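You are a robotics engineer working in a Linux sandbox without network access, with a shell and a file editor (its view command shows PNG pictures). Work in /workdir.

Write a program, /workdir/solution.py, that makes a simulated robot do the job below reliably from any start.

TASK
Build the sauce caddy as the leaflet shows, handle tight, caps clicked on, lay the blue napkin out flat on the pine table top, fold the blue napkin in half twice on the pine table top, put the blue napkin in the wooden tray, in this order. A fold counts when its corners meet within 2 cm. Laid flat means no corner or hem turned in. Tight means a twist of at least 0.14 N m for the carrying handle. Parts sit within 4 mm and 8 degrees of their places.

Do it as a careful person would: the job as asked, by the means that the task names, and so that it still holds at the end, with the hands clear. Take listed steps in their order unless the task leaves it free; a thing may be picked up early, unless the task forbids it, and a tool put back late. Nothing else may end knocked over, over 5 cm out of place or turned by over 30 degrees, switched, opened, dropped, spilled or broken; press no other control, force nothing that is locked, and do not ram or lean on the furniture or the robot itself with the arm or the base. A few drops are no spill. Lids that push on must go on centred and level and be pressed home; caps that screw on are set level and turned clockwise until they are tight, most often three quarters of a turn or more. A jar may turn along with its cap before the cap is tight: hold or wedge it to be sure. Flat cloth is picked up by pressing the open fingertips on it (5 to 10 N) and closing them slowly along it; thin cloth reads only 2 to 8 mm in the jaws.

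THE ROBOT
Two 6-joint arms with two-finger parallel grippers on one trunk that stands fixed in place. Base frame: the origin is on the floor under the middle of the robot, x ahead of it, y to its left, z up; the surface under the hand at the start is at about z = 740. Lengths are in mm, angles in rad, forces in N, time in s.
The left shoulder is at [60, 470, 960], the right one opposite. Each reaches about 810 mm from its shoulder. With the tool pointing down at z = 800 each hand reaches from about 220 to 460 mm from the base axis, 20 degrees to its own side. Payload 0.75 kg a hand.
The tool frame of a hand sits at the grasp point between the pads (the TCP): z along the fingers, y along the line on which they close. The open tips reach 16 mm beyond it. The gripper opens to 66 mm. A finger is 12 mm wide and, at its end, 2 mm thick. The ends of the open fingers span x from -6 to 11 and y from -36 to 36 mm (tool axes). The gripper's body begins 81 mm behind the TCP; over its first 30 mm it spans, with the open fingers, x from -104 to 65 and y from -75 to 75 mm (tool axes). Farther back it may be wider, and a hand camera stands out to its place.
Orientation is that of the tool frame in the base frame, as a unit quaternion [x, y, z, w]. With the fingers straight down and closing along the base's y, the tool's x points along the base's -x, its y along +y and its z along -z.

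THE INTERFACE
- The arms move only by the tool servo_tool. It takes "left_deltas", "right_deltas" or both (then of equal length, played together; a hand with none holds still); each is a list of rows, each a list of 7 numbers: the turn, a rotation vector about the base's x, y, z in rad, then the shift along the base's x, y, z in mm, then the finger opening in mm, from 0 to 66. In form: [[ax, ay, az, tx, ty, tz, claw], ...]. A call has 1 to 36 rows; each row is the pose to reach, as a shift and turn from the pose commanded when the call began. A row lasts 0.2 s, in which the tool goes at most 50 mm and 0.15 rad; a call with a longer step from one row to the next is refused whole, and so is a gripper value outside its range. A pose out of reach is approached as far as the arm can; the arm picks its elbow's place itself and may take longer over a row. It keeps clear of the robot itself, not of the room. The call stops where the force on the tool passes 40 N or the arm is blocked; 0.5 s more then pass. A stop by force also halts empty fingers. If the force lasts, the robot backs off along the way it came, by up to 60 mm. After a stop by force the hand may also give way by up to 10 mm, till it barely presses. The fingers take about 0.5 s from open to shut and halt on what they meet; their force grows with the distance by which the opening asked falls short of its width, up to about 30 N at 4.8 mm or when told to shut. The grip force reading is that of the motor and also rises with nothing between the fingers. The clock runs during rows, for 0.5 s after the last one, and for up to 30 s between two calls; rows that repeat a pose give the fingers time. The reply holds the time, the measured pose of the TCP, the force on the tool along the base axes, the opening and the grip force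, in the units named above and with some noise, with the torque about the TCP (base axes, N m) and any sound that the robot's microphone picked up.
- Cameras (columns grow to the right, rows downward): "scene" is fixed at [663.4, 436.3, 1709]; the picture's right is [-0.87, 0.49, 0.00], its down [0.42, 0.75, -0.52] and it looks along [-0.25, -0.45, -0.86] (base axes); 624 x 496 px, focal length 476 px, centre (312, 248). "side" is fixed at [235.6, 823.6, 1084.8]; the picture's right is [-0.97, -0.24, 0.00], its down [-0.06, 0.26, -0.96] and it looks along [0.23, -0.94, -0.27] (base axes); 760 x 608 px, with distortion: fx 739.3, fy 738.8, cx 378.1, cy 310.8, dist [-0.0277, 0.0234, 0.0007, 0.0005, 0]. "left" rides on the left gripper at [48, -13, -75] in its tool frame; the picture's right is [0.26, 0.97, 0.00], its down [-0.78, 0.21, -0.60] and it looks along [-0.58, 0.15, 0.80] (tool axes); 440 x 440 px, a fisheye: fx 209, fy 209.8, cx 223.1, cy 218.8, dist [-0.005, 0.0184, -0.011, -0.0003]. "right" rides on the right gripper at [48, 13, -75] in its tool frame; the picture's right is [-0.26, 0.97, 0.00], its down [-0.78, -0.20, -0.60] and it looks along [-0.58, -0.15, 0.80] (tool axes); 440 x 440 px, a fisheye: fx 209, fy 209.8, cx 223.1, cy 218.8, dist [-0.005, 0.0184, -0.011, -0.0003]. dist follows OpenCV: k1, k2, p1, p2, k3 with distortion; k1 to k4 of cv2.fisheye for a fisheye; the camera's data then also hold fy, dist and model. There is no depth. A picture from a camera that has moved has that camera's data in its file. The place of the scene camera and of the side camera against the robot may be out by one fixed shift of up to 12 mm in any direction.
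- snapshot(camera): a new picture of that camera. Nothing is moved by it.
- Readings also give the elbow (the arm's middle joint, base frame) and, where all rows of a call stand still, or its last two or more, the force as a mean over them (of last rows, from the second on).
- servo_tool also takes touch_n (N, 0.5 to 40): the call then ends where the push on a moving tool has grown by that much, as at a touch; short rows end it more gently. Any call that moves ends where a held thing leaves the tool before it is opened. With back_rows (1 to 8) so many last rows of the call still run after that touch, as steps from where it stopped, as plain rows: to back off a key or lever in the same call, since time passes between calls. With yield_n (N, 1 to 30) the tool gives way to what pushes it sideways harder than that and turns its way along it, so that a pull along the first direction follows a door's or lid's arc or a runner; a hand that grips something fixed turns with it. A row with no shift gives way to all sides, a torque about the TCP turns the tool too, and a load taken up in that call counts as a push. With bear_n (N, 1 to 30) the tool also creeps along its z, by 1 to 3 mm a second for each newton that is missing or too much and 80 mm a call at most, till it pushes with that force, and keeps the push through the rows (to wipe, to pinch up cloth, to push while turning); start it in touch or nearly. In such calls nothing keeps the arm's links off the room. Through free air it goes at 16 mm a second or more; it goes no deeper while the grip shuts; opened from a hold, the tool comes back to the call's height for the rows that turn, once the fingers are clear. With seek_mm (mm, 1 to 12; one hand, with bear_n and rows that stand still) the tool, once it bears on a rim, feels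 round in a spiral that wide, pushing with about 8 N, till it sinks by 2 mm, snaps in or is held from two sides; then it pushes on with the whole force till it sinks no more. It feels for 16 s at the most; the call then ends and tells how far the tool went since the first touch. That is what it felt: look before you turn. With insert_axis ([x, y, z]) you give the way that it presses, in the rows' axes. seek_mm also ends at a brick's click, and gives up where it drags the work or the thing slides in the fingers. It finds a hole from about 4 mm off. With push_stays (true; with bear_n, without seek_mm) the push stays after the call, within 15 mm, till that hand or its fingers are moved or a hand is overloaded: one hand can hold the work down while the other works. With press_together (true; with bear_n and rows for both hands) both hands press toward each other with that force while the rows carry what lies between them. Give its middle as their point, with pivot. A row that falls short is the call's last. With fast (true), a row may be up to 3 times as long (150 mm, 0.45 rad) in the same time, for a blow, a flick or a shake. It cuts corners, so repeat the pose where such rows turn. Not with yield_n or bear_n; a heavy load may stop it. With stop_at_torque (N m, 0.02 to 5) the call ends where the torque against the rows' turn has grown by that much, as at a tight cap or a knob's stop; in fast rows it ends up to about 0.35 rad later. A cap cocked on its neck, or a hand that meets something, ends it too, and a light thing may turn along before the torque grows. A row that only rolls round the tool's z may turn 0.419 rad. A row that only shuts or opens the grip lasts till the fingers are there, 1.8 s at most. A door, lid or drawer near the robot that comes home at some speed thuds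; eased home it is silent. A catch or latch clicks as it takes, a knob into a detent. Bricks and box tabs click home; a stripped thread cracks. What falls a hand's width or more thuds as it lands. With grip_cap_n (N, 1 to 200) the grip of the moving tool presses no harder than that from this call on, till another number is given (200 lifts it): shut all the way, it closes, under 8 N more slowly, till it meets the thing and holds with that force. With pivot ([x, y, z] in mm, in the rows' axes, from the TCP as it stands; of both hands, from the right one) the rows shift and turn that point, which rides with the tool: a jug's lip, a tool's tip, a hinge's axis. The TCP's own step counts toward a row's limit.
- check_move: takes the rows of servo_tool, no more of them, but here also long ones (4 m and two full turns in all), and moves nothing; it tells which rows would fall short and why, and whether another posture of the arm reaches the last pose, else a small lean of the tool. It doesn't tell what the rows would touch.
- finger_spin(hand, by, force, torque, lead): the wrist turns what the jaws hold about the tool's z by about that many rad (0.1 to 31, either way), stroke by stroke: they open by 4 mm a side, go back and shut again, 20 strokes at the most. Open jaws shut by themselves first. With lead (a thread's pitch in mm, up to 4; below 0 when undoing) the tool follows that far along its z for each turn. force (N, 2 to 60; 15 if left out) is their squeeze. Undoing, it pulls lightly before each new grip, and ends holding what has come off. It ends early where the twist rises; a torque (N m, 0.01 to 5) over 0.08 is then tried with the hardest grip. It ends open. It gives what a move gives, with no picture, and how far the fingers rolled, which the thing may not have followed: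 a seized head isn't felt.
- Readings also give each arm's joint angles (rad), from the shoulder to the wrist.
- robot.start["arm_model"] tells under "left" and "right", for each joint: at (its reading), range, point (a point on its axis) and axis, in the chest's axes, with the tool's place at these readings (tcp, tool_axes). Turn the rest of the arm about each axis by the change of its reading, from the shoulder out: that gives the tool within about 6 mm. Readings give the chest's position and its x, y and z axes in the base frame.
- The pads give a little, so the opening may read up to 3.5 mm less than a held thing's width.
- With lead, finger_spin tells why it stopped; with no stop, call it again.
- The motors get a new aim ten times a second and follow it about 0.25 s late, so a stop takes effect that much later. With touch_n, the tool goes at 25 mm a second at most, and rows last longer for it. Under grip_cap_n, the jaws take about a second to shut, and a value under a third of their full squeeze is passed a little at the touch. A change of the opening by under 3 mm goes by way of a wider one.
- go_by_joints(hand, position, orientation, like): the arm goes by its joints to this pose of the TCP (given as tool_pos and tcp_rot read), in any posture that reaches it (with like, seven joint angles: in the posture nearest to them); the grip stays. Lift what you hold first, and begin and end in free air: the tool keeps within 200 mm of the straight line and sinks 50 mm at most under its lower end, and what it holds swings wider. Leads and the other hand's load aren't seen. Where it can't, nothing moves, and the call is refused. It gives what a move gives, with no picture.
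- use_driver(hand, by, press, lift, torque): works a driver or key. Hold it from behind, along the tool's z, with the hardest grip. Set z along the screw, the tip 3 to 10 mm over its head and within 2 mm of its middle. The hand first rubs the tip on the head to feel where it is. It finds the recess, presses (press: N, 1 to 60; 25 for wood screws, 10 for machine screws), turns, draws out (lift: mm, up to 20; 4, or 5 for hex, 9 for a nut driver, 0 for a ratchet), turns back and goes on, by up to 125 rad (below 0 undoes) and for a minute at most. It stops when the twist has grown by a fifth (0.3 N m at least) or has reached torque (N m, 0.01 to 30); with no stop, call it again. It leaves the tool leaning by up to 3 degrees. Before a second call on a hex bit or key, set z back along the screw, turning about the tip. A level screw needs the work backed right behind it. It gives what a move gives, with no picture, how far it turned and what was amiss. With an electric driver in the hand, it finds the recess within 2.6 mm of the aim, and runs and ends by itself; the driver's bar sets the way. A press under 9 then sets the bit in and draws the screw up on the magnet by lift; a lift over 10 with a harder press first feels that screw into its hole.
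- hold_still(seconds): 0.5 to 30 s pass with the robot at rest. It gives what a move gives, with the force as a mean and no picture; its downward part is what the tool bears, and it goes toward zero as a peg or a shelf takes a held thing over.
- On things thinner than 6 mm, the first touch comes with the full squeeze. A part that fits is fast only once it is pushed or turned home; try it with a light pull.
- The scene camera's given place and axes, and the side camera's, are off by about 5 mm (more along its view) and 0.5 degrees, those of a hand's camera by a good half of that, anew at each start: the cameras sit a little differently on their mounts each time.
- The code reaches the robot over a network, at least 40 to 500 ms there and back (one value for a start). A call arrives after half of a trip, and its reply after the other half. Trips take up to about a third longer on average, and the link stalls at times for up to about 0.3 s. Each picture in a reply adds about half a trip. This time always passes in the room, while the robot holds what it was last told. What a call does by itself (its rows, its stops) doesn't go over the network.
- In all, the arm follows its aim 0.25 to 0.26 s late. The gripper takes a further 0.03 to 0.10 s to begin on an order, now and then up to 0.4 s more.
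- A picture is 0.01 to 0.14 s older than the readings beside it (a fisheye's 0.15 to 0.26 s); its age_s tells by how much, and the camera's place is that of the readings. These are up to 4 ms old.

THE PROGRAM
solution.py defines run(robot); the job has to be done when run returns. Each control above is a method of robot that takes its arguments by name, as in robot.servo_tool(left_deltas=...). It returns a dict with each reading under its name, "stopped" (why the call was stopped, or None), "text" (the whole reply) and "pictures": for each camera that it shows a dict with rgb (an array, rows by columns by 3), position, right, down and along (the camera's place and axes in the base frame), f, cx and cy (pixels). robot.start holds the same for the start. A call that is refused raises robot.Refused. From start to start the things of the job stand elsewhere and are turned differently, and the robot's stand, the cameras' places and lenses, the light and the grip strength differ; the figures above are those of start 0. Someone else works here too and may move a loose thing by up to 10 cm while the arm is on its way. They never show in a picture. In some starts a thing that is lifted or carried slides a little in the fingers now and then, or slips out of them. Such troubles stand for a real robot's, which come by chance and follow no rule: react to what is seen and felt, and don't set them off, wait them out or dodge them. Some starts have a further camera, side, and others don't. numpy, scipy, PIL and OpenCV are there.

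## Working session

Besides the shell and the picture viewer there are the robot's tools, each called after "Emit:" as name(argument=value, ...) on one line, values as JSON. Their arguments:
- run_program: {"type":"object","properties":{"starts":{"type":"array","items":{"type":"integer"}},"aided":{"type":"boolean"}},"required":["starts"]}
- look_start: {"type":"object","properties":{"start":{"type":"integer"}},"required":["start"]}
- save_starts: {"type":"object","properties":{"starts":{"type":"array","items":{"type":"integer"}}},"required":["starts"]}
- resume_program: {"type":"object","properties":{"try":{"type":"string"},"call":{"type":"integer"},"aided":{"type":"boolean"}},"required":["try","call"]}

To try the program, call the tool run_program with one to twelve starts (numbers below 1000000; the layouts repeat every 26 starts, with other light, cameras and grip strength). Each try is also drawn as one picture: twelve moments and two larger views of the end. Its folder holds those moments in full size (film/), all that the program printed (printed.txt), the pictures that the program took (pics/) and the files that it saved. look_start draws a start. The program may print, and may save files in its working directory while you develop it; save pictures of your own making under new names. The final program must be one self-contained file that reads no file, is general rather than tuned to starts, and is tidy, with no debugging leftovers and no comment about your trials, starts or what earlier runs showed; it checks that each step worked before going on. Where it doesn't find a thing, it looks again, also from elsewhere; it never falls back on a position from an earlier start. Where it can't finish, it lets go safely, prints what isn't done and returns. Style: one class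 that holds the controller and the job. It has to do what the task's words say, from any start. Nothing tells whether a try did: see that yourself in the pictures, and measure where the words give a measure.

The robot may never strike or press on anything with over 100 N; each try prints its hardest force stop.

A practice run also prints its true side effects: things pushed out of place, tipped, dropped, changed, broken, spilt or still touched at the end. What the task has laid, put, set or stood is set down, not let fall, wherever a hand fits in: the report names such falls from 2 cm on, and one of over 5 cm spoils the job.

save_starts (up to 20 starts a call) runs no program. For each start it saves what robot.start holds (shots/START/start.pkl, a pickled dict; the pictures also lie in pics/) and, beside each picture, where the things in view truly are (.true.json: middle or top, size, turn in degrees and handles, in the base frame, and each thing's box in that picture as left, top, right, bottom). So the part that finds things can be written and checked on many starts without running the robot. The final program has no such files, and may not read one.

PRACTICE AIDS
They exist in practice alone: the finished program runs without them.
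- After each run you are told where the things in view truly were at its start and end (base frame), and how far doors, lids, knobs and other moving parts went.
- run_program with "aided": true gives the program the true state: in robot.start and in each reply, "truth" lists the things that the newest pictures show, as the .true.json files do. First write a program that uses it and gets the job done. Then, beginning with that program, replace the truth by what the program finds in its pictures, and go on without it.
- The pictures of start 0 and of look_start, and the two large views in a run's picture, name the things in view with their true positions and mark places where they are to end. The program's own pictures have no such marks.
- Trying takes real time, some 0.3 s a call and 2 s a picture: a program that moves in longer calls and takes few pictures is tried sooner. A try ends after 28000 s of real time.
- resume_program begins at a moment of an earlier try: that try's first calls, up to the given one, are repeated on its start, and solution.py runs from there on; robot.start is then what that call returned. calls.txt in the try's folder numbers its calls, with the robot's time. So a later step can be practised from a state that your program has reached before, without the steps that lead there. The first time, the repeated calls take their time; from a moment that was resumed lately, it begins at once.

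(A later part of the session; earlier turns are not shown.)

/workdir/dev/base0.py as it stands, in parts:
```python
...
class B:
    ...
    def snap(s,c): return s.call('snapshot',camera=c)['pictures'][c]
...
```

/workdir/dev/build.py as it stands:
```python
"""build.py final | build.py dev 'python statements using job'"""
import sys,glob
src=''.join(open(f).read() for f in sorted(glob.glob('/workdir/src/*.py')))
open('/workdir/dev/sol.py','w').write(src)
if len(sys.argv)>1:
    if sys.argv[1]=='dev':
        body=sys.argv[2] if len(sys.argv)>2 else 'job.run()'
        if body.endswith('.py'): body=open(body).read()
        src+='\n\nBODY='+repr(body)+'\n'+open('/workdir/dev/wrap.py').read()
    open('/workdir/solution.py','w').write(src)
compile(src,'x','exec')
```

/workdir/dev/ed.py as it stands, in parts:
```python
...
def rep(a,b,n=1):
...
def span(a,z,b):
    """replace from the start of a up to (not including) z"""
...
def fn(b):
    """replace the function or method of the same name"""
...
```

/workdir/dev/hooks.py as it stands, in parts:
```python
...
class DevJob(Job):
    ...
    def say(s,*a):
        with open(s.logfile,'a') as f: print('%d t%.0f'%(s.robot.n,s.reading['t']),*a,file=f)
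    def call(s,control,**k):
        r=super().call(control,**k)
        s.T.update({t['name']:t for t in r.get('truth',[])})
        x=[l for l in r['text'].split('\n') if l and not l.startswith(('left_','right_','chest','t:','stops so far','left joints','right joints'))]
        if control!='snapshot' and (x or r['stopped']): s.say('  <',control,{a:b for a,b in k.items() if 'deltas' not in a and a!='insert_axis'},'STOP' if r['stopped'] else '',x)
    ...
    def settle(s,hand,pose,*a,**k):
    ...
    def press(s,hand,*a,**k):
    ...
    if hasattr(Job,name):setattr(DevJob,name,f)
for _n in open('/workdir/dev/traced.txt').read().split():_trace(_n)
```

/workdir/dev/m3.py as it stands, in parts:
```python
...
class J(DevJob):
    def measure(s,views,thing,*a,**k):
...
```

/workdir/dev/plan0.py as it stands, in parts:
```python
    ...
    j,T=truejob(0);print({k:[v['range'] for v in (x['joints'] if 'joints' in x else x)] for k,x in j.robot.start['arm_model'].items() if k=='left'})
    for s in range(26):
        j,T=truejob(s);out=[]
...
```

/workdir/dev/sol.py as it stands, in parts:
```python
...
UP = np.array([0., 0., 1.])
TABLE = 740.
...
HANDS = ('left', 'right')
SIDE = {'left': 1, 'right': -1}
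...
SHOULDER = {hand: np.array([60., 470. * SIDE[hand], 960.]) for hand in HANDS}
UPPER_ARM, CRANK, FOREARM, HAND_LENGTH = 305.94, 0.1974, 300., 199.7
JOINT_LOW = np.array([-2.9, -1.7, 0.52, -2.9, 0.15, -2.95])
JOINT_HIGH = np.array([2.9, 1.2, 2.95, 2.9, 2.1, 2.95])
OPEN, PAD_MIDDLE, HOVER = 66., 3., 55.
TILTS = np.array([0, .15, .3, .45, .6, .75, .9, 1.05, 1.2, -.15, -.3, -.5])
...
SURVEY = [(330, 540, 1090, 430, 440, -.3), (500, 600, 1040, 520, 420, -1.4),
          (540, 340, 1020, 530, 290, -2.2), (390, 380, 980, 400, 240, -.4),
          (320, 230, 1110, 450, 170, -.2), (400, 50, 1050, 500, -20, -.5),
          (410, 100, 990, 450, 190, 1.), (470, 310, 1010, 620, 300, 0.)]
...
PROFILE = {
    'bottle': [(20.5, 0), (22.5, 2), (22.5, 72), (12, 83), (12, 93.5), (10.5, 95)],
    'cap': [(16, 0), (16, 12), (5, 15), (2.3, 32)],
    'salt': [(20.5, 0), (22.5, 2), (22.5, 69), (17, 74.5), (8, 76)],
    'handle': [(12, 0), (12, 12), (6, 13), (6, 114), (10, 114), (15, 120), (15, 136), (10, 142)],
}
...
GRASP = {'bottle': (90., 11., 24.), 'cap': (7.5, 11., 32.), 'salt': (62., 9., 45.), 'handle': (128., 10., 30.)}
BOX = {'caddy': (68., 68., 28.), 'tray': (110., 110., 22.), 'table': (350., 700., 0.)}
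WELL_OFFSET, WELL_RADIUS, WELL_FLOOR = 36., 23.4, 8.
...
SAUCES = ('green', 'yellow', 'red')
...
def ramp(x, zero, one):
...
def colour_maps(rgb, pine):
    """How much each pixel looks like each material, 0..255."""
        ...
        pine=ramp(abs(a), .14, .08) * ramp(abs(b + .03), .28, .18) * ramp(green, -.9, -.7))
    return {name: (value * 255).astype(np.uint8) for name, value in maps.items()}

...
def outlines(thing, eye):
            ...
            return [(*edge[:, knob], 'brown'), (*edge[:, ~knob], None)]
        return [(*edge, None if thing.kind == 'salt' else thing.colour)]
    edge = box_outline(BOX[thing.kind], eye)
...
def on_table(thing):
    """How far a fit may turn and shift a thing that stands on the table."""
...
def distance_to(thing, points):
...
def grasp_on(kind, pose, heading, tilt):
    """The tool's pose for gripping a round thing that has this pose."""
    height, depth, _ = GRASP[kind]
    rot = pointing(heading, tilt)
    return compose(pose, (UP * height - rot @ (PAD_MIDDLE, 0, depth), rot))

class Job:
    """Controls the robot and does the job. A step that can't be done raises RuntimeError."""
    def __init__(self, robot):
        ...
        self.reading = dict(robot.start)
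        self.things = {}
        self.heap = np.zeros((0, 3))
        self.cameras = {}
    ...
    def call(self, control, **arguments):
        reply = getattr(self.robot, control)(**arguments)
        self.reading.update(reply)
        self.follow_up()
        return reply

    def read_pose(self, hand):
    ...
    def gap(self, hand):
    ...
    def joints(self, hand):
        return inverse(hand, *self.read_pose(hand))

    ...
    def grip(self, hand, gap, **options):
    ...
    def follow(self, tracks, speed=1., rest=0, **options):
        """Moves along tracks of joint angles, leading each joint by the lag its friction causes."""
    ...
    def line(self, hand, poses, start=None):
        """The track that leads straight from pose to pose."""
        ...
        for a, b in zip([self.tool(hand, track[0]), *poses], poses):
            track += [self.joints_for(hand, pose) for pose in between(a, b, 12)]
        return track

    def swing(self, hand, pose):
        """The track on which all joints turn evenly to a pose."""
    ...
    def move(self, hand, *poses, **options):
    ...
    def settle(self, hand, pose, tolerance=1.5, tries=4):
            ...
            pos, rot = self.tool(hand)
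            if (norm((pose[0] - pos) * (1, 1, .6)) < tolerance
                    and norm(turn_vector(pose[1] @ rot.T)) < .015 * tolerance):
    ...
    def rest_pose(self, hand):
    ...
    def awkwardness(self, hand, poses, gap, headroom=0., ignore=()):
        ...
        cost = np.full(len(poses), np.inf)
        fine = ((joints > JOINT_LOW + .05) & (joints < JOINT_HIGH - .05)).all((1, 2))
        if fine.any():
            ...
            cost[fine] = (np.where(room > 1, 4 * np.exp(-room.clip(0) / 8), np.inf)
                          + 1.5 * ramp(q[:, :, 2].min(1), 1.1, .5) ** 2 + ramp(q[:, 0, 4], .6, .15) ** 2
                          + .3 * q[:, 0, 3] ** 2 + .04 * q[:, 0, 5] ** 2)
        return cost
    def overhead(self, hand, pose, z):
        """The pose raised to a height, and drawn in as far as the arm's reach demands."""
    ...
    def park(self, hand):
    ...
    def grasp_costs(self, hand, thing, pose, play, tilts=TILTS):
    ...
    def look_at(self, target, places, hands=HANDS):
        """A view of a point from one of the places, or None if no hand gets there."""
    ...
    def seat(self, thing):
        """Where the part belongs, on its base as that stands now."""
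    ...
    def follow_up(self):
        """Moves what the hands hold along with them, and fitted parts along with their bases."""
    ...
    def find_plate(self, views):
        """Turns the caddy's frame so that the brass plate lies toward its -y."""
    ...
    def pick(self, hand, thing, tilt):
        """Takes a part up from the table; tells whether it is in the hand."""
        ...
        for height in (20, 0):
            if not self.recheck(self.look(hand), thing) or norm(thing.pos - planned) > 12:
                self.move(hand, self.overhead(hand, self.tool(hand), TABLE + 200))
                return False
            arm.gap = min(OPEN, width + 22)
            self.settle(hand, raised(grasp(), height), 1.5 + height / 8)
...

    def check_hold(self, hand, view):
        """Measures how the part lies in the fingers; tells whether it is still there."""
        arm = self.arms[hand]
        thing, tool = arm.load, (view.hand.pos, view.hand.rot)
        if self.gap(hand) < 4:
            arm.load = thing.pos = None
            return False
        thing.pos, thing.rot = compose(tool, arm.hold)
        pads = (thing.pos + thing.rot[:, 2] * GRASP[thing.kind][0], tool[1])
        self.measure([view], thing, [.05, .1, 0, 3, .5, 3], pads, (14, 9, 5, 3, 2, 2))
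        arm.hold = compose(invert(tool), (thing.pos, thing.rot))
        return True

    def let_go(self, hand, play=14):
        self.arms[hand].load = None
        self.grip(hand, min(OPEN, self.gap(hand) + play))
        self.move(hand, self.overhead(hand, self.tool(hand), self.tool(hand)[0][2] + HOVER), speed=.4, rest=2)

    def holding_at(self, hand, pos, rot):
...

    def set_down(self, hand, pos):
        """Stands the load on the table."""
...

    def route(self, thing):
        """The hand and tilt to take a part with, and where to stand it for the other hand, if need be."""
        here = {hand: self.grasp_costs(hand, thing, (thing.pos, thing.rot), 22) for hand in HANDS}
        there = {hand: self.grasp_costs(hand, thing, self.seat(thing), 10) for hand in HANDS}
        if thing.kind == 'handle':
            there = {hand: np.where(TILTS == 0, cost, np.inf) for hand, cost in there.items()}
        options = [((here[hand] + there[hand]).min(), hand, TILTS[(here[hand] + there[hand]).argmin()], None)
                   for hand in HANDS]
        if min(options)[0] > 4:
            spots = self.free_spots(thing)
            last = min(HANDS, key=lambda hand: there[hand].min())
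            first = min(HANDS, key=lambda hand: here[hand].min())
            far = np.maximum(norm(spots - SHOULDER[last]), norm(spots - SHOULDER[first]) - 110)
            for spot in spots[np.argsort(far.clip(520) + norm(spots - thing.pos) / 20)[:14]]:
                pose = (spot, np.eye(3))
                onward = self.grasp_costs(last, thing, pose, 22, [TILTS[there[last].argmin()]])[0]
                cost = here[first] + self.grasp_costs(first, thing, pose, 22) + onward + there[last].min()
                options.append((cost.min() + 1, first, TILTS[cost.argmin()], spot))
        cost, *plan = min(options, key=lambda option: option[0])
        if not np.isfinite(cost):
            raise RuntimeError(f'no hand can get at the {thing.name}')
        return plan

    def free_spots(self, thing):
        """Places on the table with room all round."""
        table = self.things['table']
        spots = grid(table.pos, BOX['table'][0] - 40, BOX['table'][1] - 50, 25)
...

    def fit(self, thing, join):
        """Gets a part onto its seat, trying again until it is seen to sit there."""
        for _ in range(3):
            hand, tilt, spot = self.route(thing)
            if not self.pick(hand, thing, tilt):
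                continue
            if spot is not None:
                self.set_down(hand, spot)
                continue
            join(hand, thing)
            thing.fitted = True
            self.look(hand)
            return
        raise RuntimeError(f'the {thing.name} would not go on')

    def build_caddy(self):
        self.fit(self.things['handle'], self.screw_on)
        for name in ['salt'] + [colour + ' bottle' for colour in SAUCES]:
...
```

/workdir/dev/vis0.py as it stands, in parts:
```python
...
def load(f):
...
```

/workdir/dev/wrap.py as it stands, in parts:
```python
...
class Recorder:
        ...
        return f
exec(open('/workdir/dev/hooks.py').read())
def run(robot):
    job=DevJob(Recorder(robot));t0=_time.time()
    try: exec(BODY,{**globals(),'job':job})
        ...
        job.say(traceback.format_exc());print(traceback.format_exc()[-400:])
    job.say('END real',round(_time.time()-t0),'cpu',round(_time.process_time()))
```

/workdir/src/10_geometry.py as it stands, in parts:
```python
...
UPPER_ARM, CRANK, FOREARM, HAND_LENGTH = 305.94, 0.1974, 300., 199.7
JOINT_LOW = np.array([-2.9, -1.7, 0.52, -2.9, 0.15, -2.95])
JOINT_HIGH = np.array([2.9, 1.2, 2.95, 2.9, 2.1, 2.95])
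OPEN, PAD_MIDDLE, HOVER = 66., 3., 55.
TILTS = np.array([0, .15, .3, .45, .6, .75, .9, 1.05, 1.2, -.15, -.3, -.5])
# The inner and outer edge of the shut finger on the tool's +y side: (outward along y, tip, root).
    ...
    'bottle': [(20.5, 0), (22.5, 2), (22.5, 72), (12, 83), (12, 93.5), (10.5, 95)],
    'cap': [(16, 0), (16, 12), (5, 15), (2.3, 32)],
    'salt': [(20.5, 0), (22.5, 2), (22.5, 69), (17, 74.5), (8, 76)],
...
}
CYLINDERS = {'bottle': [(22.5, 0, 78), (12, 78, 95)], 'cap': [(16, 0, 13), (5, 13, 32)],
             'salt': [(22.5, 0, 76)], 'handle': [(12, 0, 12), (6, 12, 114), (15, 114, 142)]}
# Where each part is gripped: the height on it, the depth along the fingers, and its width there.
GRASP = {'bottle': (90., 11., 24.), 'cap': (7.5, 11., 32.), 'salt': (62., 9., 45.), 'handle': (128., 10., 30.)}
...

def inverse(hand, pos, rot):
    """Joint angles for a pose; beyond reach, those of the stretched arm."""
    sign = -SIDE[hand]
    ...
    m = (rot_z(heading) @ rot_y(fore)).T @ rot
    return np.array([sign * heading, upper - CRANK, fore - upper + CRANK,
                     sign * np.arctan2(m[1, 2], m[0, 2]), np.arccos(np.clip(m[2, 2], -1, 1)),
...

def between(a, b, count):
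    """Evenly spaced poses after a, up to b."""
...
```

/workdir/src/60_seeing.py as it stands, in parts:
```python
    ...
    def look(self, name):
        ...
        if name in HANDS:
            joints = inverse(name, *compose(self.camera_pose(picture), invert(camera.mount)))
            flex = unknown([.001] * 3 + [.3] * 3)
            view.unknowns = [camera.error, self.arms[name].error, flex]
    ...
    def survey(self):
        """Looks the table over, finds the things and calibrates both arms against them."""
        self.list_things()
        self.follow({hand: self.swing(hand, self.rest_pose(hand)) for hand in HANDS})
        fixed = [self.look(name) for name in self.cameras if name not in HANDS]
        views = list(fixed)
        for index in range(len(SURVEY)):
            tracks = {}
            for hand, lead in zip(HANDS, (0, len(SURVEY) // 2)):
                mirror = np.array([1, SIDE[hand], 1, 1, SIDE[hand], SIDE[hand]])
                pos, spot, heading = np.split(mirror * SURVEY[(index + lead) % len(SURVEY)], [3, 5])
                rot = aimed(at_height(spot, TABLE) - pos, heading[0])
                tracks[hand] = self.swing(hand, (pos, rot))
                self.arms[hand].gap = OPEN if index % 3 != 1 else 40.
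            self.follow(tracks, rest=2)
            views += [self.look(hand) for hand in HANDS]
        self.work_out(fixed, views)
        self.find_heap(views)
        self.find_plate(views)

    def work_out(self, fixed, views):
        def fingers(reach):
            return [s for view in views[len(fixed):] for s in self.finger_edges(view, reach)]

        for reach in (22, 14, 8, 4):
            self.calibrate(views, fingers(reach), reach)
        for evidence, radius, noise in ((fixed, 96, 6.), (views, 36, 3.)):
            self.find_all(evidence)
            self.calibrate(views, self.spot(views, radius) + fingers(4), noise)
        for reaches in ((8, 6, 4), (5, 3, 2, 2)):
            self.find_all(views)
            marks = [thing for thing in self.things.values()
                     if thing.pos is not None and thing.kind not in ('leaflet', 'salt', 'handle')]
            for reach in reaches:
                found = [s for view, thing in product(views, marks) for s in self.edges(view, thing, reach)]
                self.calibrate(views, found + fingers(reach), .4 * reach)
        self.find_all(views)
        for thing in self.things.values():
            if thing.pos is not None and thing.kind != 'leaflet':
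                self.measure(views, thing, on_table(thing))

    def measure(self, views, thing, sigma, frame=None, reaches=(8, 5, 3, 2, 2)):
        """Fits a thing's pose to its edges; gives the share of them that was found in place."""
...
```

View /workdir/v/m1.png

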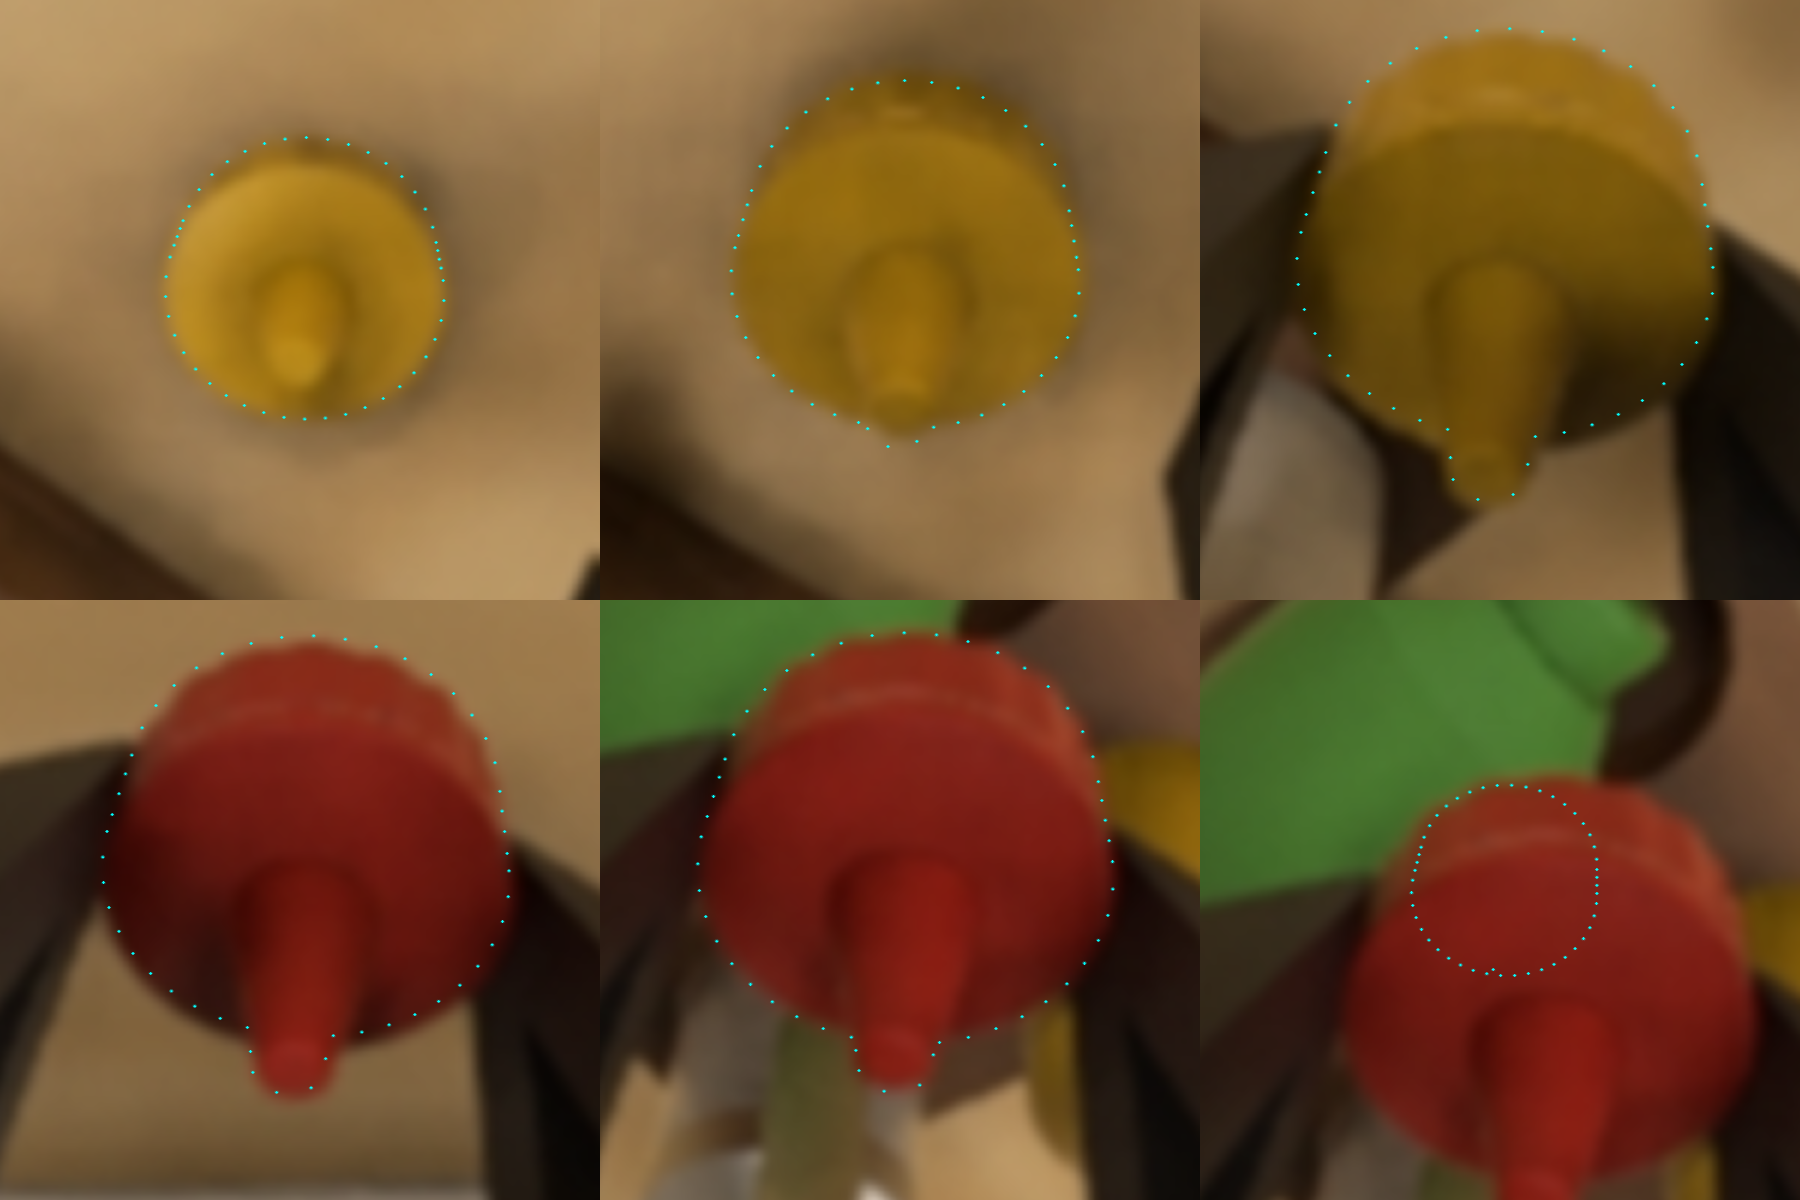

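```bash
cd /workdir/dev && python3 - <<'E'
from ed import *
rep("'cap': [(16, 0), (16, 12), (5, 15), (2.3, 32)],","'cap': [(15.6, 0), (15.8, 14), (5, 15), (2.3, 32)],")
rep("'cap': [(16, 0, 13), (5, 13, 32)]","'cap': [(16, 0, 14), (5, 14, 32)]")
rep('''    return {name: (value * 255)''','''    # Toward its outline a glossy part mirrors the table, and only a tint of its own colour is left.
    maps.update({'red tint': ramp(a, .2, .48) * ramp(b, -.5, -.35),
                 'green tint': ramp(a + b, -.18, -.5) * ramp(a, -.07, -.2),
                 'yellow tint': ramp(b, -.2, -.5) * ramp(a, -.2, -.1) * ramp(a, .35, .25)})
    for colour in SAUCES:
        maps[colour + ' tint'] = np.maximum(maps[colour], maps[colour + ' tint'])
    return {name: (value * 255)''')
rep("None if thing.kind == 'salt' else thing.colour)]","None if thing.kind == 'salt' else thing.colour + ' tint')]")
E
python3 build.py; cat > m4.py <<'E'
from replay import *
keep=pickle.load(open('keep15.pkl','rb'))
j=Job.__new__(Job)
hold={}
for n,name,p,p2,v,pine,hp,T in keep:
    if name=='caddy':continue
    v=Record(**v);v.maps=colour_maps(v.smooth,pine);P=(v.pos,v.rot);v.pose=lambda:P;v.unknowns=[]
    kind=name.split()[-1];t=Record(kind=kind,colour=name.split()[0],pos=p[0],rot=p[1])
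    if p[0][2]<741:
        hold.pop(name,0);continue
    H=hold.setdefault(name,compose(invert(hp),p));out=[]
    for sg,re in (([.007,.01,0,.5,.2,.5],(5,3,2,2)),([.02,.05,0,1.5,.2,2],(14,9,5,3,2,2))):
        t.pos,t.rot=compose(hp,H);q=t.pos
        sh=j.measure([v],t,sg,(t.pos+t.rot[:,2]*GRASP[kind][0],hp[1]),re)
        out+=[(t.pos-q).round(1),np.degrees(t.rot[:2,2]).round(1),'%.2f |'%sh]
    print(n,name,*out,(t.pos+t.rot[:,2]*PROFILE[kind][-1][1]/2-T['centre']).round(1),T['tilt'])
E
python3 m4.py
```

```text
39 handle [1.  0.9 0.3] [0.2 0.3] 0.68 | [0.7 0.5 3.1] [0.5 0.7] 0.91 | [-1.4 -4.9  2.6] 1
41 handle [0.5 1.2 0.2] [-0.2 -1.1] 0.65 | [0.3 0.8 3.2] [-0.  -0.6] 0.92 | [-0.9 -5.   3.1] 1
57 handle [-0.1 -0.9  0.4] [ 0.3 -0.9] 0.93 | [-0.1 -1.   0.2] [ 0.4 -1. ] 0.93 | [-2.3 -2.1  0.1] 1
59 handle [ 2.1 -0.2  0.5] [-1.8 -0.1] 0.79 | [ 2.2 -0.2  0.8] [-1.9 -0.1] 0.77 | [-0.8 -3.   2.1] 1
61 handle [1.9 0.3 0.4] [ 0.  -0.1] 0.72 | [2.1 0.5 0.5] [-0.  -0.2] 0.66 | [ 0.2 -3.1  1.3] 1
79 salt [ 0.9 -1.3  0.9] [ 0.7 -0.3] 0.88 | [ 0.8 -1.3  0.8] [ 1.2 -0.7] 0.88 | [-1.7 -2.3  0.1] 1
81 salt [-0.7 -0.8  0.9] [3.6 4.5] 0.86 | [-0.8 -0.7  1.1] [3.7 4.2] 0.85 | [-0.  -1.1  1.6] 6
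83 salt [-0.7 -1.2  0.7] [-0.3  1.1] 0.84 | [-0.8 -1.2  0.7] [-0.3  0.7] 0.87 | [-0.1 -1.5  1.1] 1
102 green bottle [ 0.8 -1.3  0.5] [1.  0.6] 0.92 | [ 0.7 -1.5  0.6] [1.  0.8] 0.91 | [ 0.2 -3.1  0.4] 1
105 green bottle [1.1 1.2 0.6] [ 1.9 -1.2] 0.70 | [0.1 4.  0.7] [ 2.4 -2.9] 0.74 | [-0.1 -0.6  0.4] 2
108 green bottle [0.8 1.9 0.2] [-14.2  12. ] 0.87 | [1.  2.  0.4] [-14.4  11.8] 0.87 | [-0.  -0.8 -0.6] 19
125 yellow bottle [ 0.7 -0.7  0.1] [-0.1  0.2] 0.90 | [ 0.7 -0.7 -0.1] [0.  0.1] 0.92 | [-1.3 -1.6 -0.1] 0
127 yellow bottle [ 0.3 -0.9  0.1] [0.9 1.8] 0.93 | [ 0.3 -0.9 -0. ] [1.1 1.7] 0.94 | [-1.  -2.2  1.2] 2
129 yellow bottle [ 0.4 -0.9  0.1] [-0.3  0.3] 0.93 | [ 0.4 -0.9  0. ] [-0.3  0.2] 0.94 | [-1.6 -2.2  1. ] 0
148 red bottle [ 2.1 -1.2  0.5] [-0.3 -0.2] 0.89 | [ 2.2 -1.1 -0.1] [ 0.  -0.5] 0.94 | [-1.2 -2.9  0.6] 1
150 red bottle [1.4 1.6 0.5] [1.3 1.3] 0.86 | [1.4 1.7 0.4] [1.5 1.4] 0.87 | [ 0.3 -2.9  0.5] 3
152 red bottle [0.  0.1 0. ] [0.9 5.2] 0.05 | [7.3 8.1 0.3] [-2.9  0.7] 0.79 | [-0.1 -3.   0.7] 3
167 green cap [ 0.4 -0.2  0.1] [ 0.6 -0.7] 0.79 | [ 0.6 -0.3 -0.3] [ 1. -1.] 0.78 | [-0.6 -3.6 -0.5] 1
170 green cap [-0.2  0.   0. ] [ 1.4 -0.1] 0.74 | [-0.5  0.5 -0.4] [1.2 0.1] 0.76 | [ 0.  -1.4  0.1] 2
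172 green cap [-0.1  0.1  0. ] [-3.   3.2] 0.53 | [-0.1  0.1 -0.1] [-4.   3.9] 0.63 | [-0.5 -2.2  0.4] 4
194 yellow cap [0.  0.1 0.3] [-0.2 -0.1] 0.73 | [-0.1  0.5  0.8] [-0.2 -0.8] 0.76 | [-0.  -2.   0.7] 1
196 yellow cap [ 0.1 -0.   0.3] [ 2.2 -2.8] 0.53 | [-0.2  0.4  1. ] [ 2.5 -3.2] 0.50 | [-0.5 -2.5 -0.1] 4
198 yellow cap [ 0.1 -0.1  0.2] [ 2.  -2.4] 0.37 | [-0.   0.1  0.5] [ 2.2 -2.7] 0.38 | [-0.6 -3.1  0.2] 3
214 red cap [0.1 0.  0.2] [ 0.2 -0.3] 0.82 | [-0.1  0.   0.5] [ 0.4 -0.1] 0.82 | [-0.8 -2.7  0.7] 1
216 red cap [0.  0.1 0.2] [ 2.4 -1.1] 0.79 | [-0.  -0.1  0.3] [ 2.4 -0.5] 0.77 | [ 0.2 -2.1 -0.1] 2
218 red cap [-0.   0.1  0.2] [2.7 1.3] 0.76 | [-0.2 -0.2  0.6] [2.2 2.2] 0.79 | [-0.  -2.4  0.1] 3
```

```bash
cd /workdir/dev && python3 - <<'E'
from ed import *
rep("JOINT_LOW = np.array([-2.9, -1.7, 0.52, -2.9, 0.15, -2.95])","JOINT_LOW = np.array([-2.9, -1.7, 0.52, -2.9, 0.1, -2.9])")
rep("JOINT_HIGH = np.array([2.9, 1.2, 2.95, 2.9, 2.1, 2.95])","JOINT_HIGH = np.array([2.9, 1.205, 2.9, 2.9, 2.08, 2.9])")
rep("OPEN, PAD_MIDDLE, HOVER = 66., 3., 55.","OPEN, HOVER = 66., 55.")
rep("[0, .15, .3, .45, .6, .75, .9, 1.05, 1.2, -.15, -.3, -.5]","[0, .15, .3, .45, .6, .7, .8, .9, 1., 1.2, -.15, -.3, -.5]")
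span("# Where each part is gripped","BOX = ",'''# Where each part is gripped: the height on it, that point's place in the tool frame, the width there.
GRASP = {'bottle': (90., (3, 0, 11), 24.), 'cap': (8., (3, 0, 11), 32.),
         'salt': (62., (3, 0, 9), 45.), 'handle': (128., (0, 0, 4), 30.)}
''')
rep('''    height, depth, _ = GRASP[kind]
''','''    height, between_pads, _ = GRASP[kind]
''')
rep("rot @ (PAD_MIDDLE, 0, depth)","rot @ between_pads")
rep("((joints > JOINT_LOW + .05) & (joints < JOINT_HIGH - .05))","((joints > JOINT_LOW) & (joints < JOINT_HIGH))")
rep("+ .3 * q[:, 0, 3] ** 2 + .04","+ ramp(q[:, 0, 1], 1.1, 1.2) + .3 * q[:, 0, 3] ** 2 + .04")
rep('''        self.reading.update(reply)
''','''        self.reading.update(reply)
        self.snaps += any(line.startswith('heard') and 'snap' in line for line in reply['text'].split('\\n'))
''')
rep('''        self.things = {}
''','''        self.snaps = 0
        self.things = {}
''')
rep("(1, 1, .6)) < tolerance","(1, 1, .4)) < tolerance")
fn('''
    def recheck(self, views, thing):
        """Measures a thing on the table anew, even if it was moved; tells whether it is seen."""
        views = [self.isolate(view, thing) for view in views]
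        pos, rot = thing.pos, thing.rot
        fits = [(.4, pos, rot), (self.measure(views, thing, on_table(thing)) + .1, thing.pos, thing.rot)]
        if fits[1][0] < .75:
            score, (thing.pos, turned) = self.scan(views, thing, pos, 130)
            thing.rot = rot_z(wrap(bearing((turned @ rot.T)[:, 0]), np.pi / 2)) @ rot
            if score > .25:
                fits.append((self.measure(views, thing, on_table(thing)), thing.pos, thing.rot))
        share, thing.pos, thing.rot = max(fits, key=lambda fit: fit[0])
        self.follow_up()
        return share > .4
''')
span('''        self.list_things()
        self.follow(''','''    def work_out''','''        self.list_things()
        self.follow({hand: self.swing(hand, self.rest_pose(hand)) for hand in HANDS})
        fixed = self.overview()
        views = fixed + self.sweep()
        self.work_out(fixed, views)
        self.find_heap(views)
        self.find_plate(views)

    def overview(self):
        """The fixed cameras' views, with the arms out of the way."""
        for hand in HANDS:
            self.park(hand)
        return [self.look(name) for name in self.cameras if name not in HANDS]

    def sweep(self):
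        """Views from both hands, from all round the table."""
        views = []
        for index in range(len(SURVEY)):
            tracks = {}
            for hand, lead in zip(HANDS, (0, len(SURVEY) // 2)):
                mirror = np.array([1, SIDE[hand], 1, 1, SIDE[hand], SIDE[hand]])
                pos, spot, heading = np.split(mirror * SURVEY[(index + lead) % len(SURVEY)], [3, 5])
                rot = aimed(at_height(spot, TABLE) - pos, heading[0])
                tracks[hand] = self.swing(hand, (pos, rot))
                self.arms[hand].gap = OPEN if index % 3 != 1 else 40.
            self.follow(tracks, rest=2)
            views += [self.look(hand) for hand in HANDS]
        return views

    def locate(self, thing):
        """Searches the whole table for a thing that is not where it was."""
        views = self.overview()
        for _ in range(2):
            score, (thing.pos, thing.rot) = self.scan([self.isolate(view, thing) for view in views], thing)
            if score > .2:
                close = self.look_at(thing.pos, grid(thing.pos + UP * 290, 180, 180, 90))
                if self.recheck([close] if close else views, thing):
                    return
            thing.pos = None
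            views = self.overview() + self.sweep()
        raise RuntimeError(f'the {thing.name} is not to be found')

''')
rep('''            if not self.recheck(self.look(hand), thing) or norm(thing.pos - planned) > 12:
                self.move(hand, self.overhead(hand, self.tool(hand), TABLE + 200))
                return False
''','''            if not self.recheck([self.look(hand)], thing):
                thing.pos = None
            if thing.pos is None or norm(thing.pos - planned) > 12:
                self.move(hand, self.overhead(hand, self.tool(hand), TABLE + 200))
                return False
''')
fn('''
    def check_hold(self, hand, view):
        """Measures how the part lies in the fingers; tells whether it is still there."""
        arm = self.arms[hand]
        thing, tool = arm.load, (view.hand.pos, view.hand.rot)
        if self.gap(hand) < 2:
            arm.load = thing.pos = None
            return False
        fits = []
        for bonus, sigma, reaches in ((.08, [.007, .01, 0, .5, .2, .5], (5, 3, 2, 2)),
                                      (0, [.02, .05, 0, 1.5, .2, 2], (14, 9, 5, 3, 2, 2))):
            thing.pos, thing.rot = compose(tool, arm.hold)
            pads = (thing.pos + thing.rot[:, 2] * GRASP[thing.kind][0], tool[1])
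            fits.append((self.measure([view], thing, sigma, pads, reaches) + bonus, thing.pos, thing.rot))
        arm.hold = compose(invert(tool), max(fits, key=lambda fit: fit[0])[1:])
        self.follow_up()
        return True
''')
span('''    def set_down(self''','''    def route(self''','''    def lower(self, hand, pos):
        """Lowers the load to a place, or until it bears on something; gives the height that is left."""
        thing = self.arms[hand].load
        for _ in range(3):
            before = thing.pos[2]
            self.move(hand, self.holding_at(hand, pos, self.tool(hand)[1]), speed=.15, rest=1, touch_n=9)
            if thing.pos[2] < pos[2] + 1.5 or thing.pos[2] > before - 2:
                break
        return thing.pos[2] - pos[2]

    def set_down(self, hand, pos):
        """Stands the load on the table."""
        thing = self.arms[hand].load
        rot = self.bring(hand, (pos, np.eye(3)), 30)
        if self.check_hold(hand, self.look(hand)):
            self.settle(hand, self.holding_at(hand, pos + UP * 10, rot), 2.)
            self.lower(hand, pos)
            self.let_go(hand, 22)
            thing.pos, thing.rot = pos, np.eye(3)

    def offer_up(self, hand, thing, height):
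        """Brings the held part to just above its seat, by sight; tells whether it is still held."""
        for _ in range(3):
            planned = self.seat(thing)
            rot = self.bring(hand, planned, height + 25)
            for extra, tolerance in ((7, 2.5), (0, 1.1)):
                view = self.look(hand)
                if not self.check_hold(hand, view):
                    return False
                self.recheck([view], self.things['caddy'])
                if norm(self.seat(thing)[0] - planned[0]) > 10:
                    break
                target = self.seat(thing)[0] + UP * (height + extra)
                self.settle(hand, self.holding_at(hand, target, rot), tolerance, 6)
            else:
                break
        return True

    def engage(self, hand, thing, rim, home):
        """Slips the held part past the rim of its seat, down to home; tells whether it went in."""
        for attempt in range(4):
            if not self.offer_up(hand, thing, rim + 5):
                return False
            target = self.seat(thing)[0] + UP * home
            if self.lower(hand, target) > .6 * (rim - home) and attempt:
                self.press(hand, 4, 8, seek_mm=5)
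            if thing.pos[2] - target[2] < .6 * (rim - home):
                return True
        raise RuntimeError(f'the {thing.name} does not go onto its seat')

    def screw_on(self, hand, handle):
        """Turns the handle home stroke by stroke, bearing down so that the caddy can't turn along."""
        if not self.engage(hand, handle, 12, 3):
            return False
        arm, stalls = self.arms[hand], 0

        def roll(end, **options):
            """Turns the hand about the handle until its last joint reads this angle."""
            pos, rot = self.tool(hand)
            angles = np.linspace(0, end - SIDE[hand] * self.joints(hand)[5], 9)[1:]
            return self.move(hand, *[(at_height(centre, pos[2]), pointing(bearing(-rot[:, 0]) + angle))
                                     for angle in angles], **options)

        for _ in range(10):
            self.press(hand, 14, 6)
            centre, start = self.tool(hand)[0], self.joints(hand)[5]
            stopped = None
            if SIDE[hand] * start > -2:
                stopped = roll(max(SIDE[hand] * start - 4, -2.4), speed=.5 if stalls else 1.2, bear_n=14,
                               stop_at_torque=.26)['stopped']
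            tight = bool(stopped) and self.reading[hand + '_moment'][2] > .2
            stalls = stalls + 1 if tight else 0
            done = stalls > 1 and abs(self.joints(hand)[5] - start) < .6
            arm.load, handle.fitted = None, True
            self.grip(hand, 50.)
            if done:
                return True
            self.recheck([self.look(hand)], self.things['caddy'])
            centre = handle.pos
            roll(2.)
            self.settle(hand, grasp_on('handle', (handle.pos, np.eye(3)), bearing(-self.tool(hand)[1][:, 0]), 0))
            self.grip(hand, 0.)
            if self.gap(hand) < 20:
                return False
        raise RuntimeError('the handle does not come tight')

    def put_in_well(self, hand, thing):
        return self.engage(hand, thing, BOX['caddy'][2] - WELL_FLOOR, 0)

    def click_on(self, hand, cap):
        """Presses the cap onto its bottle until it is heard to snap."""
        snaps = self.snaps
        for _ in range(3):
            if not self.engage(hand, cap, 11, 2):
                return False
            for force in (18, 25, 30):
                if self.snaps == snaps:
                    self.press(hand, force, 8)
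            if self.snaps > snaps:
                return True
        raise RuntimeError(f'the {cap.name} does not click on')

    def seated(self, hand, thing):
        """Lets go of a part, and tells whether it is then seen on its seat."""
        thing.fitted = True
        self.let_go(hand, 10)
        view = self.look(hand)
        self.recheck([view], self.things['caddy'])
        share = self.measure([self.isolate(view, thing)], thing, [.01, .01, 0, 1, 1, 1], reaches=(4, 3, 2))
        return share > .25 and norm(thing.pos - self.seat(thing)[0]) < 5

''')
fn('''
    def route(self, thing):
        """The hand and tilt to take a part with, and where to stand it for the other hand, if need be."""
        here = {hand: self.grasp_costs(hand, thing, (thing.pos, thing.rot), 22) for hand in HANDS}
        there = {hand: self.grasp_costs(hand, thing, self.seat(thing), 10) for hand in HANDS}
        if thing.kind == 'handle':
            there = {hand: np.where(TILTS == 0, cost, np.inf) for hand, cost in there.items()}
        options = [((here[hand] + there[hand]).min(), hand, TILTS[(here[hand] + there[hand]).argmin()], None)
                   for hand in HANDS]
        last = min(HANDS, key=lambda hand: there[hand].min())
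        for first in HANDS:
            if min(option[0] for option in options) > here[first].min() + there[last].min() + 2:
                spots = self.free_spots(thing)
                far = np.maximum(norm(spots - SHOULDER[last]), norm(spots - SHOULDER[first]) - 110)
                for spot in spots[np.argsort(far.clip(520) + norm(spots - thing.pos) / 20)[:20]]:
                    pose = (spot, np.eye(3))
                    onward = self.grasp_costs(last, thing, pose, 22, [TILTS[there[last].argmin()]])[0]
                    cost = here[first] + self.grasp_costs(first, thing, pose, 22) + onward + there[last].min()
                    brink = ramp(distance_to(self.things['table'], spot), 0, 1)
                    brink = ramp(spot[0] - self.things['table'].pos[0] + BOX['table'][0], 110, 40)
                    options.append((cost.min() + 1 + brink, first, TILTS[cost.argmin()], spot))
        cost, *plan = min(options, key=lambda option: option[0])
        if not np.isfinite(cost):
            raise RuntimeError(f'no hand can get at the {thing.name}')
        return plan
''')
rep("                    brink = ramp(distance_to(self.things['table'], spot), 0, 1)\n","")
fn('''
    def fit(self, thing, join):
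        """Gets a part onto its seat, trying again until it is seen to sit there."""
        for _ in range(8):
            if thing.pos is None:
                self.locate(thing)
            hand, tilt, spot = self.route(thing)
            if not self.pick(hand, thing, tilt):
                continue
            if spot is not None:
                self.set_down(hand, spot)
            elif join(hand, thing) and self.seated(hand, thing):
                return
            else:
                thing.fitted, thing.pos = False, None
        raise RuntimeError(f'the {thing.name} would not go on')
''')
s=open('hooks.py').read()
s=s.replace('''    def call(s,control,**k):
''','''    def dump(s):
        return {k:v for k,v in vars(s).items() if k not in('robot','reading','views','things','arms','logfile')}|dict(
          things={n:{k:(v.name if k=='base' and v else v) for k,v in vars(t).items() if k not in('pose','unknowns')} for n,t in s.things.items()},
          arms={h:{k:(v.name if k=='load' and v else v) for k,v in vars(a).items()} for h,a in s.arms.items()})
    @classmethod
    def restore(c,robot,run,n):
        f=open(f'/workdir/runs/{run}/states.pkl','rb')
        while True:
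            m,d=pickle.load(f)
            if m==n:break
        s=c.__new__(c);s.robot=robot;robot.n=n;s.reading=dict(robot.start);vars(s).update(d)
        s.things={k:Record(**t) for k,t in d['things'].items()};s.arms={h:Record(**a) for h,a in d['arms'].items()}
        for t in s.things.values():t.base=s.things.get(t.base)
        for a in s.arms.values():a.load=s.things.get(a.load)
        return s
    def keep(s):
        if s.logfile=='log.txt':
            with open('states.pkl','ab') as f:pickle.dump((s.robot.n,s.dump()),f)
    def call(s,control,**k):
        s.keep()
''')
s=s.replace("x=[l for l in","x=[l.replace('; the commanded pose is now the measured one','')[:150] for l in")
open('hooks.py','w').write(s)
s=open('wrap.py').read()
s=s.replace("    job=DevJob(Recorder(robot));t0","""    m=__import__('re').match(r'#resume (\\S+) (\\d+)',BODY)
    job=DevJob.restore(Recorder(robot),m[1],int(m[2])) if m else DevJob(Recorder(robot));t0""").replace("    job.say('END real'","    job.keep();job.say('END real'")
open('wrap.py','w').write(s)
open('traced.txt','w').write('route pick set_down look_at fit lower locate seated')
E
python3 build.py; sed -i '/^    j,T=truejob(0);print/d; s/if n!=.table.:print/if n not in("table","leaflet"):print/' plan0.py; time python3 plan0.py
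```

```text
0 [406 265] r0.5>l0.0 r0.7>l0.5 l0.1 l0.3 l0.1 l0.3 l0.9 l0.1
1 [386  11] r0.6>l0.0 r0.5 r0.7 l0.3>r0.6 r0.6>l0.1 r0.3 l-0.1 l0.3
2 [417 157] l0.5>l0.0 r0.6 l0.1 l0.0 l0.7 l0.1 l0.0 l0.0
3 [422 313] r0.1>l0.0 r0.5>l0.5 l0.3 l0.1 l0.7 l0.1 r0.6>l0.1 l0.1
4 missing tray
4 [366 435] r0.3>l0.0 r0.5>l0.5 l0.1 l0.1 l0.1 l0.1 l0.1 l0.7
5 missing tray
5 [414 178] r0.3>l0.0 r0.3>l0.3 l0.0 l0.3 l0.1 l0.0 l0.1 l0.1
6 missing tray
6 [332 147] r0.7>l0.0 r0.6 l0.7 l0.1 l0.1 r0.7 l0.6 l0.0
7 [416 333] r0.6>l0.0 r0.5>l0.3 l0.1 r0.6>l0.1 l0.1 l0.1 l0.1 l0.6
8 [387 189] r0.3>l0.0 r0.1>l0.3 l0.1 l0.1 l0.1 r0.7 l0.0 l0.1
9 missing tray
9 [368 109] r0.1>l0.0 r0.0>l0.5 l0.5 l0.1 r0.6 l0.0 l0.1 l0.1
10 missing tray
10 [329 269] r0.1>l0.0 r0.1>l0.3 l0.5 l0.5 l0.1 r0.3>l0.0 l0.0 l0.1
11 [378  71] r0.9>l0.0 r0.5 l0.5 l0.1 l0.1 l0.1 l0.1 l0.6
12 [385 264] r0.3>l0.0 r0.5>l0.3 l0.1 l0.1 l0.5 r0.5>l0.1 l0.3 l0.3
13 missing tray
13 [387 182] r0.3>l0.0 r0.7 l0.7 l0.3 l0.9 l0.0 l0.6 l0.1
14 missing tray
14 [391 381] l0.5>l0.0 l0.7 l0.1 l0.1 l0.1 l0.3 l0.1 l0.3
15 [383 394] l0.3>l0.0 l0.5 l0.1 l0.1 l0.1 l0.3 l0.1 l0.1
16 missing tray
16 [363 178] r0.5>l0.0 r0.8 l0.6 l0.3 l0.3 l0.3 l0.0 l0.1
17 [441 328] r0.6>l0.0 r0.0>l0.3 l0.5 l0.1 l0.1 l0.6 l0.3 l0.1
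18 missing tray
18 [338 195] r0.0>l0.0 r0.6 l0.1 l0.3 l0.1 r0.3>l0.1 l0.5 l0.3
19 [386 328] r0.5>l0.0 l0.8 l0.1 l0.5 l0.1 l0.3 l0.3 l0.1
20 [339 420] FAIL[686  12] r0.6>l0.3 l0.1 l0.1 l0.1 l0.3 l0.1 l0.1
21 missing tray
21 [356 178] r0.3>l0.0 r0.1>l0.5 l0.3 l0.1 l0.1 l0.3 l0.1 l0.5
22 missing tray
22 [391 423] l0.6>l0.0 r0.6>l0.3 l0.3 l0.1 l0.1 l0.3 l0.1 l0.1
23 missing tray
23 [380 206] r0.6>l0.0 r0.3>l0.5 l0.8 l0.1 l0.3 l0.0 l0.0 l0.0
24 missing tray
24 [392 395] r0.6>l0.0 l0.7 l0.5 l0.1 l0.6 l0.1 l0.1 l0.1
25 [371 106] r0.5>l0.0 r0.0>l0.5 l0.1 r0.7>l0.1 l0.1 l0.1 l0.3 l0.1
real	3m7.769s
user	3m7.198s
sys	0m0.125s
```

```bash
cd /workdir/dev && python3 - <<'E'
from ed import *
rep('''def inverse(hand, pos, rot):
    """Joint angles for a pose; beyond reach, those of the stretched arm."""''','''def inverse(hand, pos, rot, roll=0.):
    """Joint angles for a pose, the forearm's nearest to roll; beyond reach, the stretched arm's."""''')
span("    return np.array([sign * heading, upper - CRANK","def between",'''    bend = 1 if np.cos(sign * np.arctan2(m[1, 2], m[0, 2]) - roll) > 0 else -1
    return np.array([sign * heading, upper - CRANK, fore - upper + CRANK,
                     sign * bearing(bend * m[:, 2]), bend * np.arccos(np.clip(m[2, 2], -1, 1)),
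                     sign * np.arctan2(bend * m[2, 1], -bend * m[2, 0])])


def within_limits(q):
    return ((q > JOINT_LOW) & (q < JOINT_HIGH)).all(-1)


''')
rep("[-2.9, -1.7, 0.52, -2.9, 0.1, -2.9]","[-2.9, -1.7, 0.52, -2.9, -1.7, -2.9]")
rep("((joints > JOINT_LOW) & (joints < JOINT_HIGH)).all((1, 2))","within_limits(joints).all(1)")
rep("ramp(q[:, 0, 4], .6, .15) ** 2","1.5 * ramp(abs(q[:, 0, 4]), .6, 0) ** 2")
rep("1., 1.2, -.15","1., 1.2, 1.45, -.15")
rep("return inverse(hand, *self.read_pose(hand))","return inverse(hand, *self.read_pose(hand), self.reading[hand + '_joint angles'][4])")
fn('''
    def joints_for(self, hand, pose, roll=0.):
        error = self.arms[hand].error.value
        return inverse(hand, pose[0] - error[6:], pose[1], roll) - error[:6]
''')
rep('''            track += [self.joints_for(hand, pose) for pose in between(a, b, 12)]
''','''            for pose in between(a, b, 12):
                track.append(self.joints_for(hand, pose, track[-1][3]))
''')
rep("invert(camera.mount)))\n            flex","invert(camera.mount)),\n                             self.joints(name)[3])\n            flex")
E
python3 build.py dev 'job.survey();job.build_caddy()'; sed -i 's/for s in range(26)/for s in map(int,sys.argv[1:])/' plan0.py; python3 plan0.py 20 0
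```

```text
20 [339 420] l1.2>l0.0 r0.6>l0.3 l0.1 l0.1 l0.1 l0.3 l0.1 l0.1
0 [406 265] r0.5>l0.0 r0.7>l0.5 l0.1 l0.3 l0.1 l0.3 l0.9 l0.1
```

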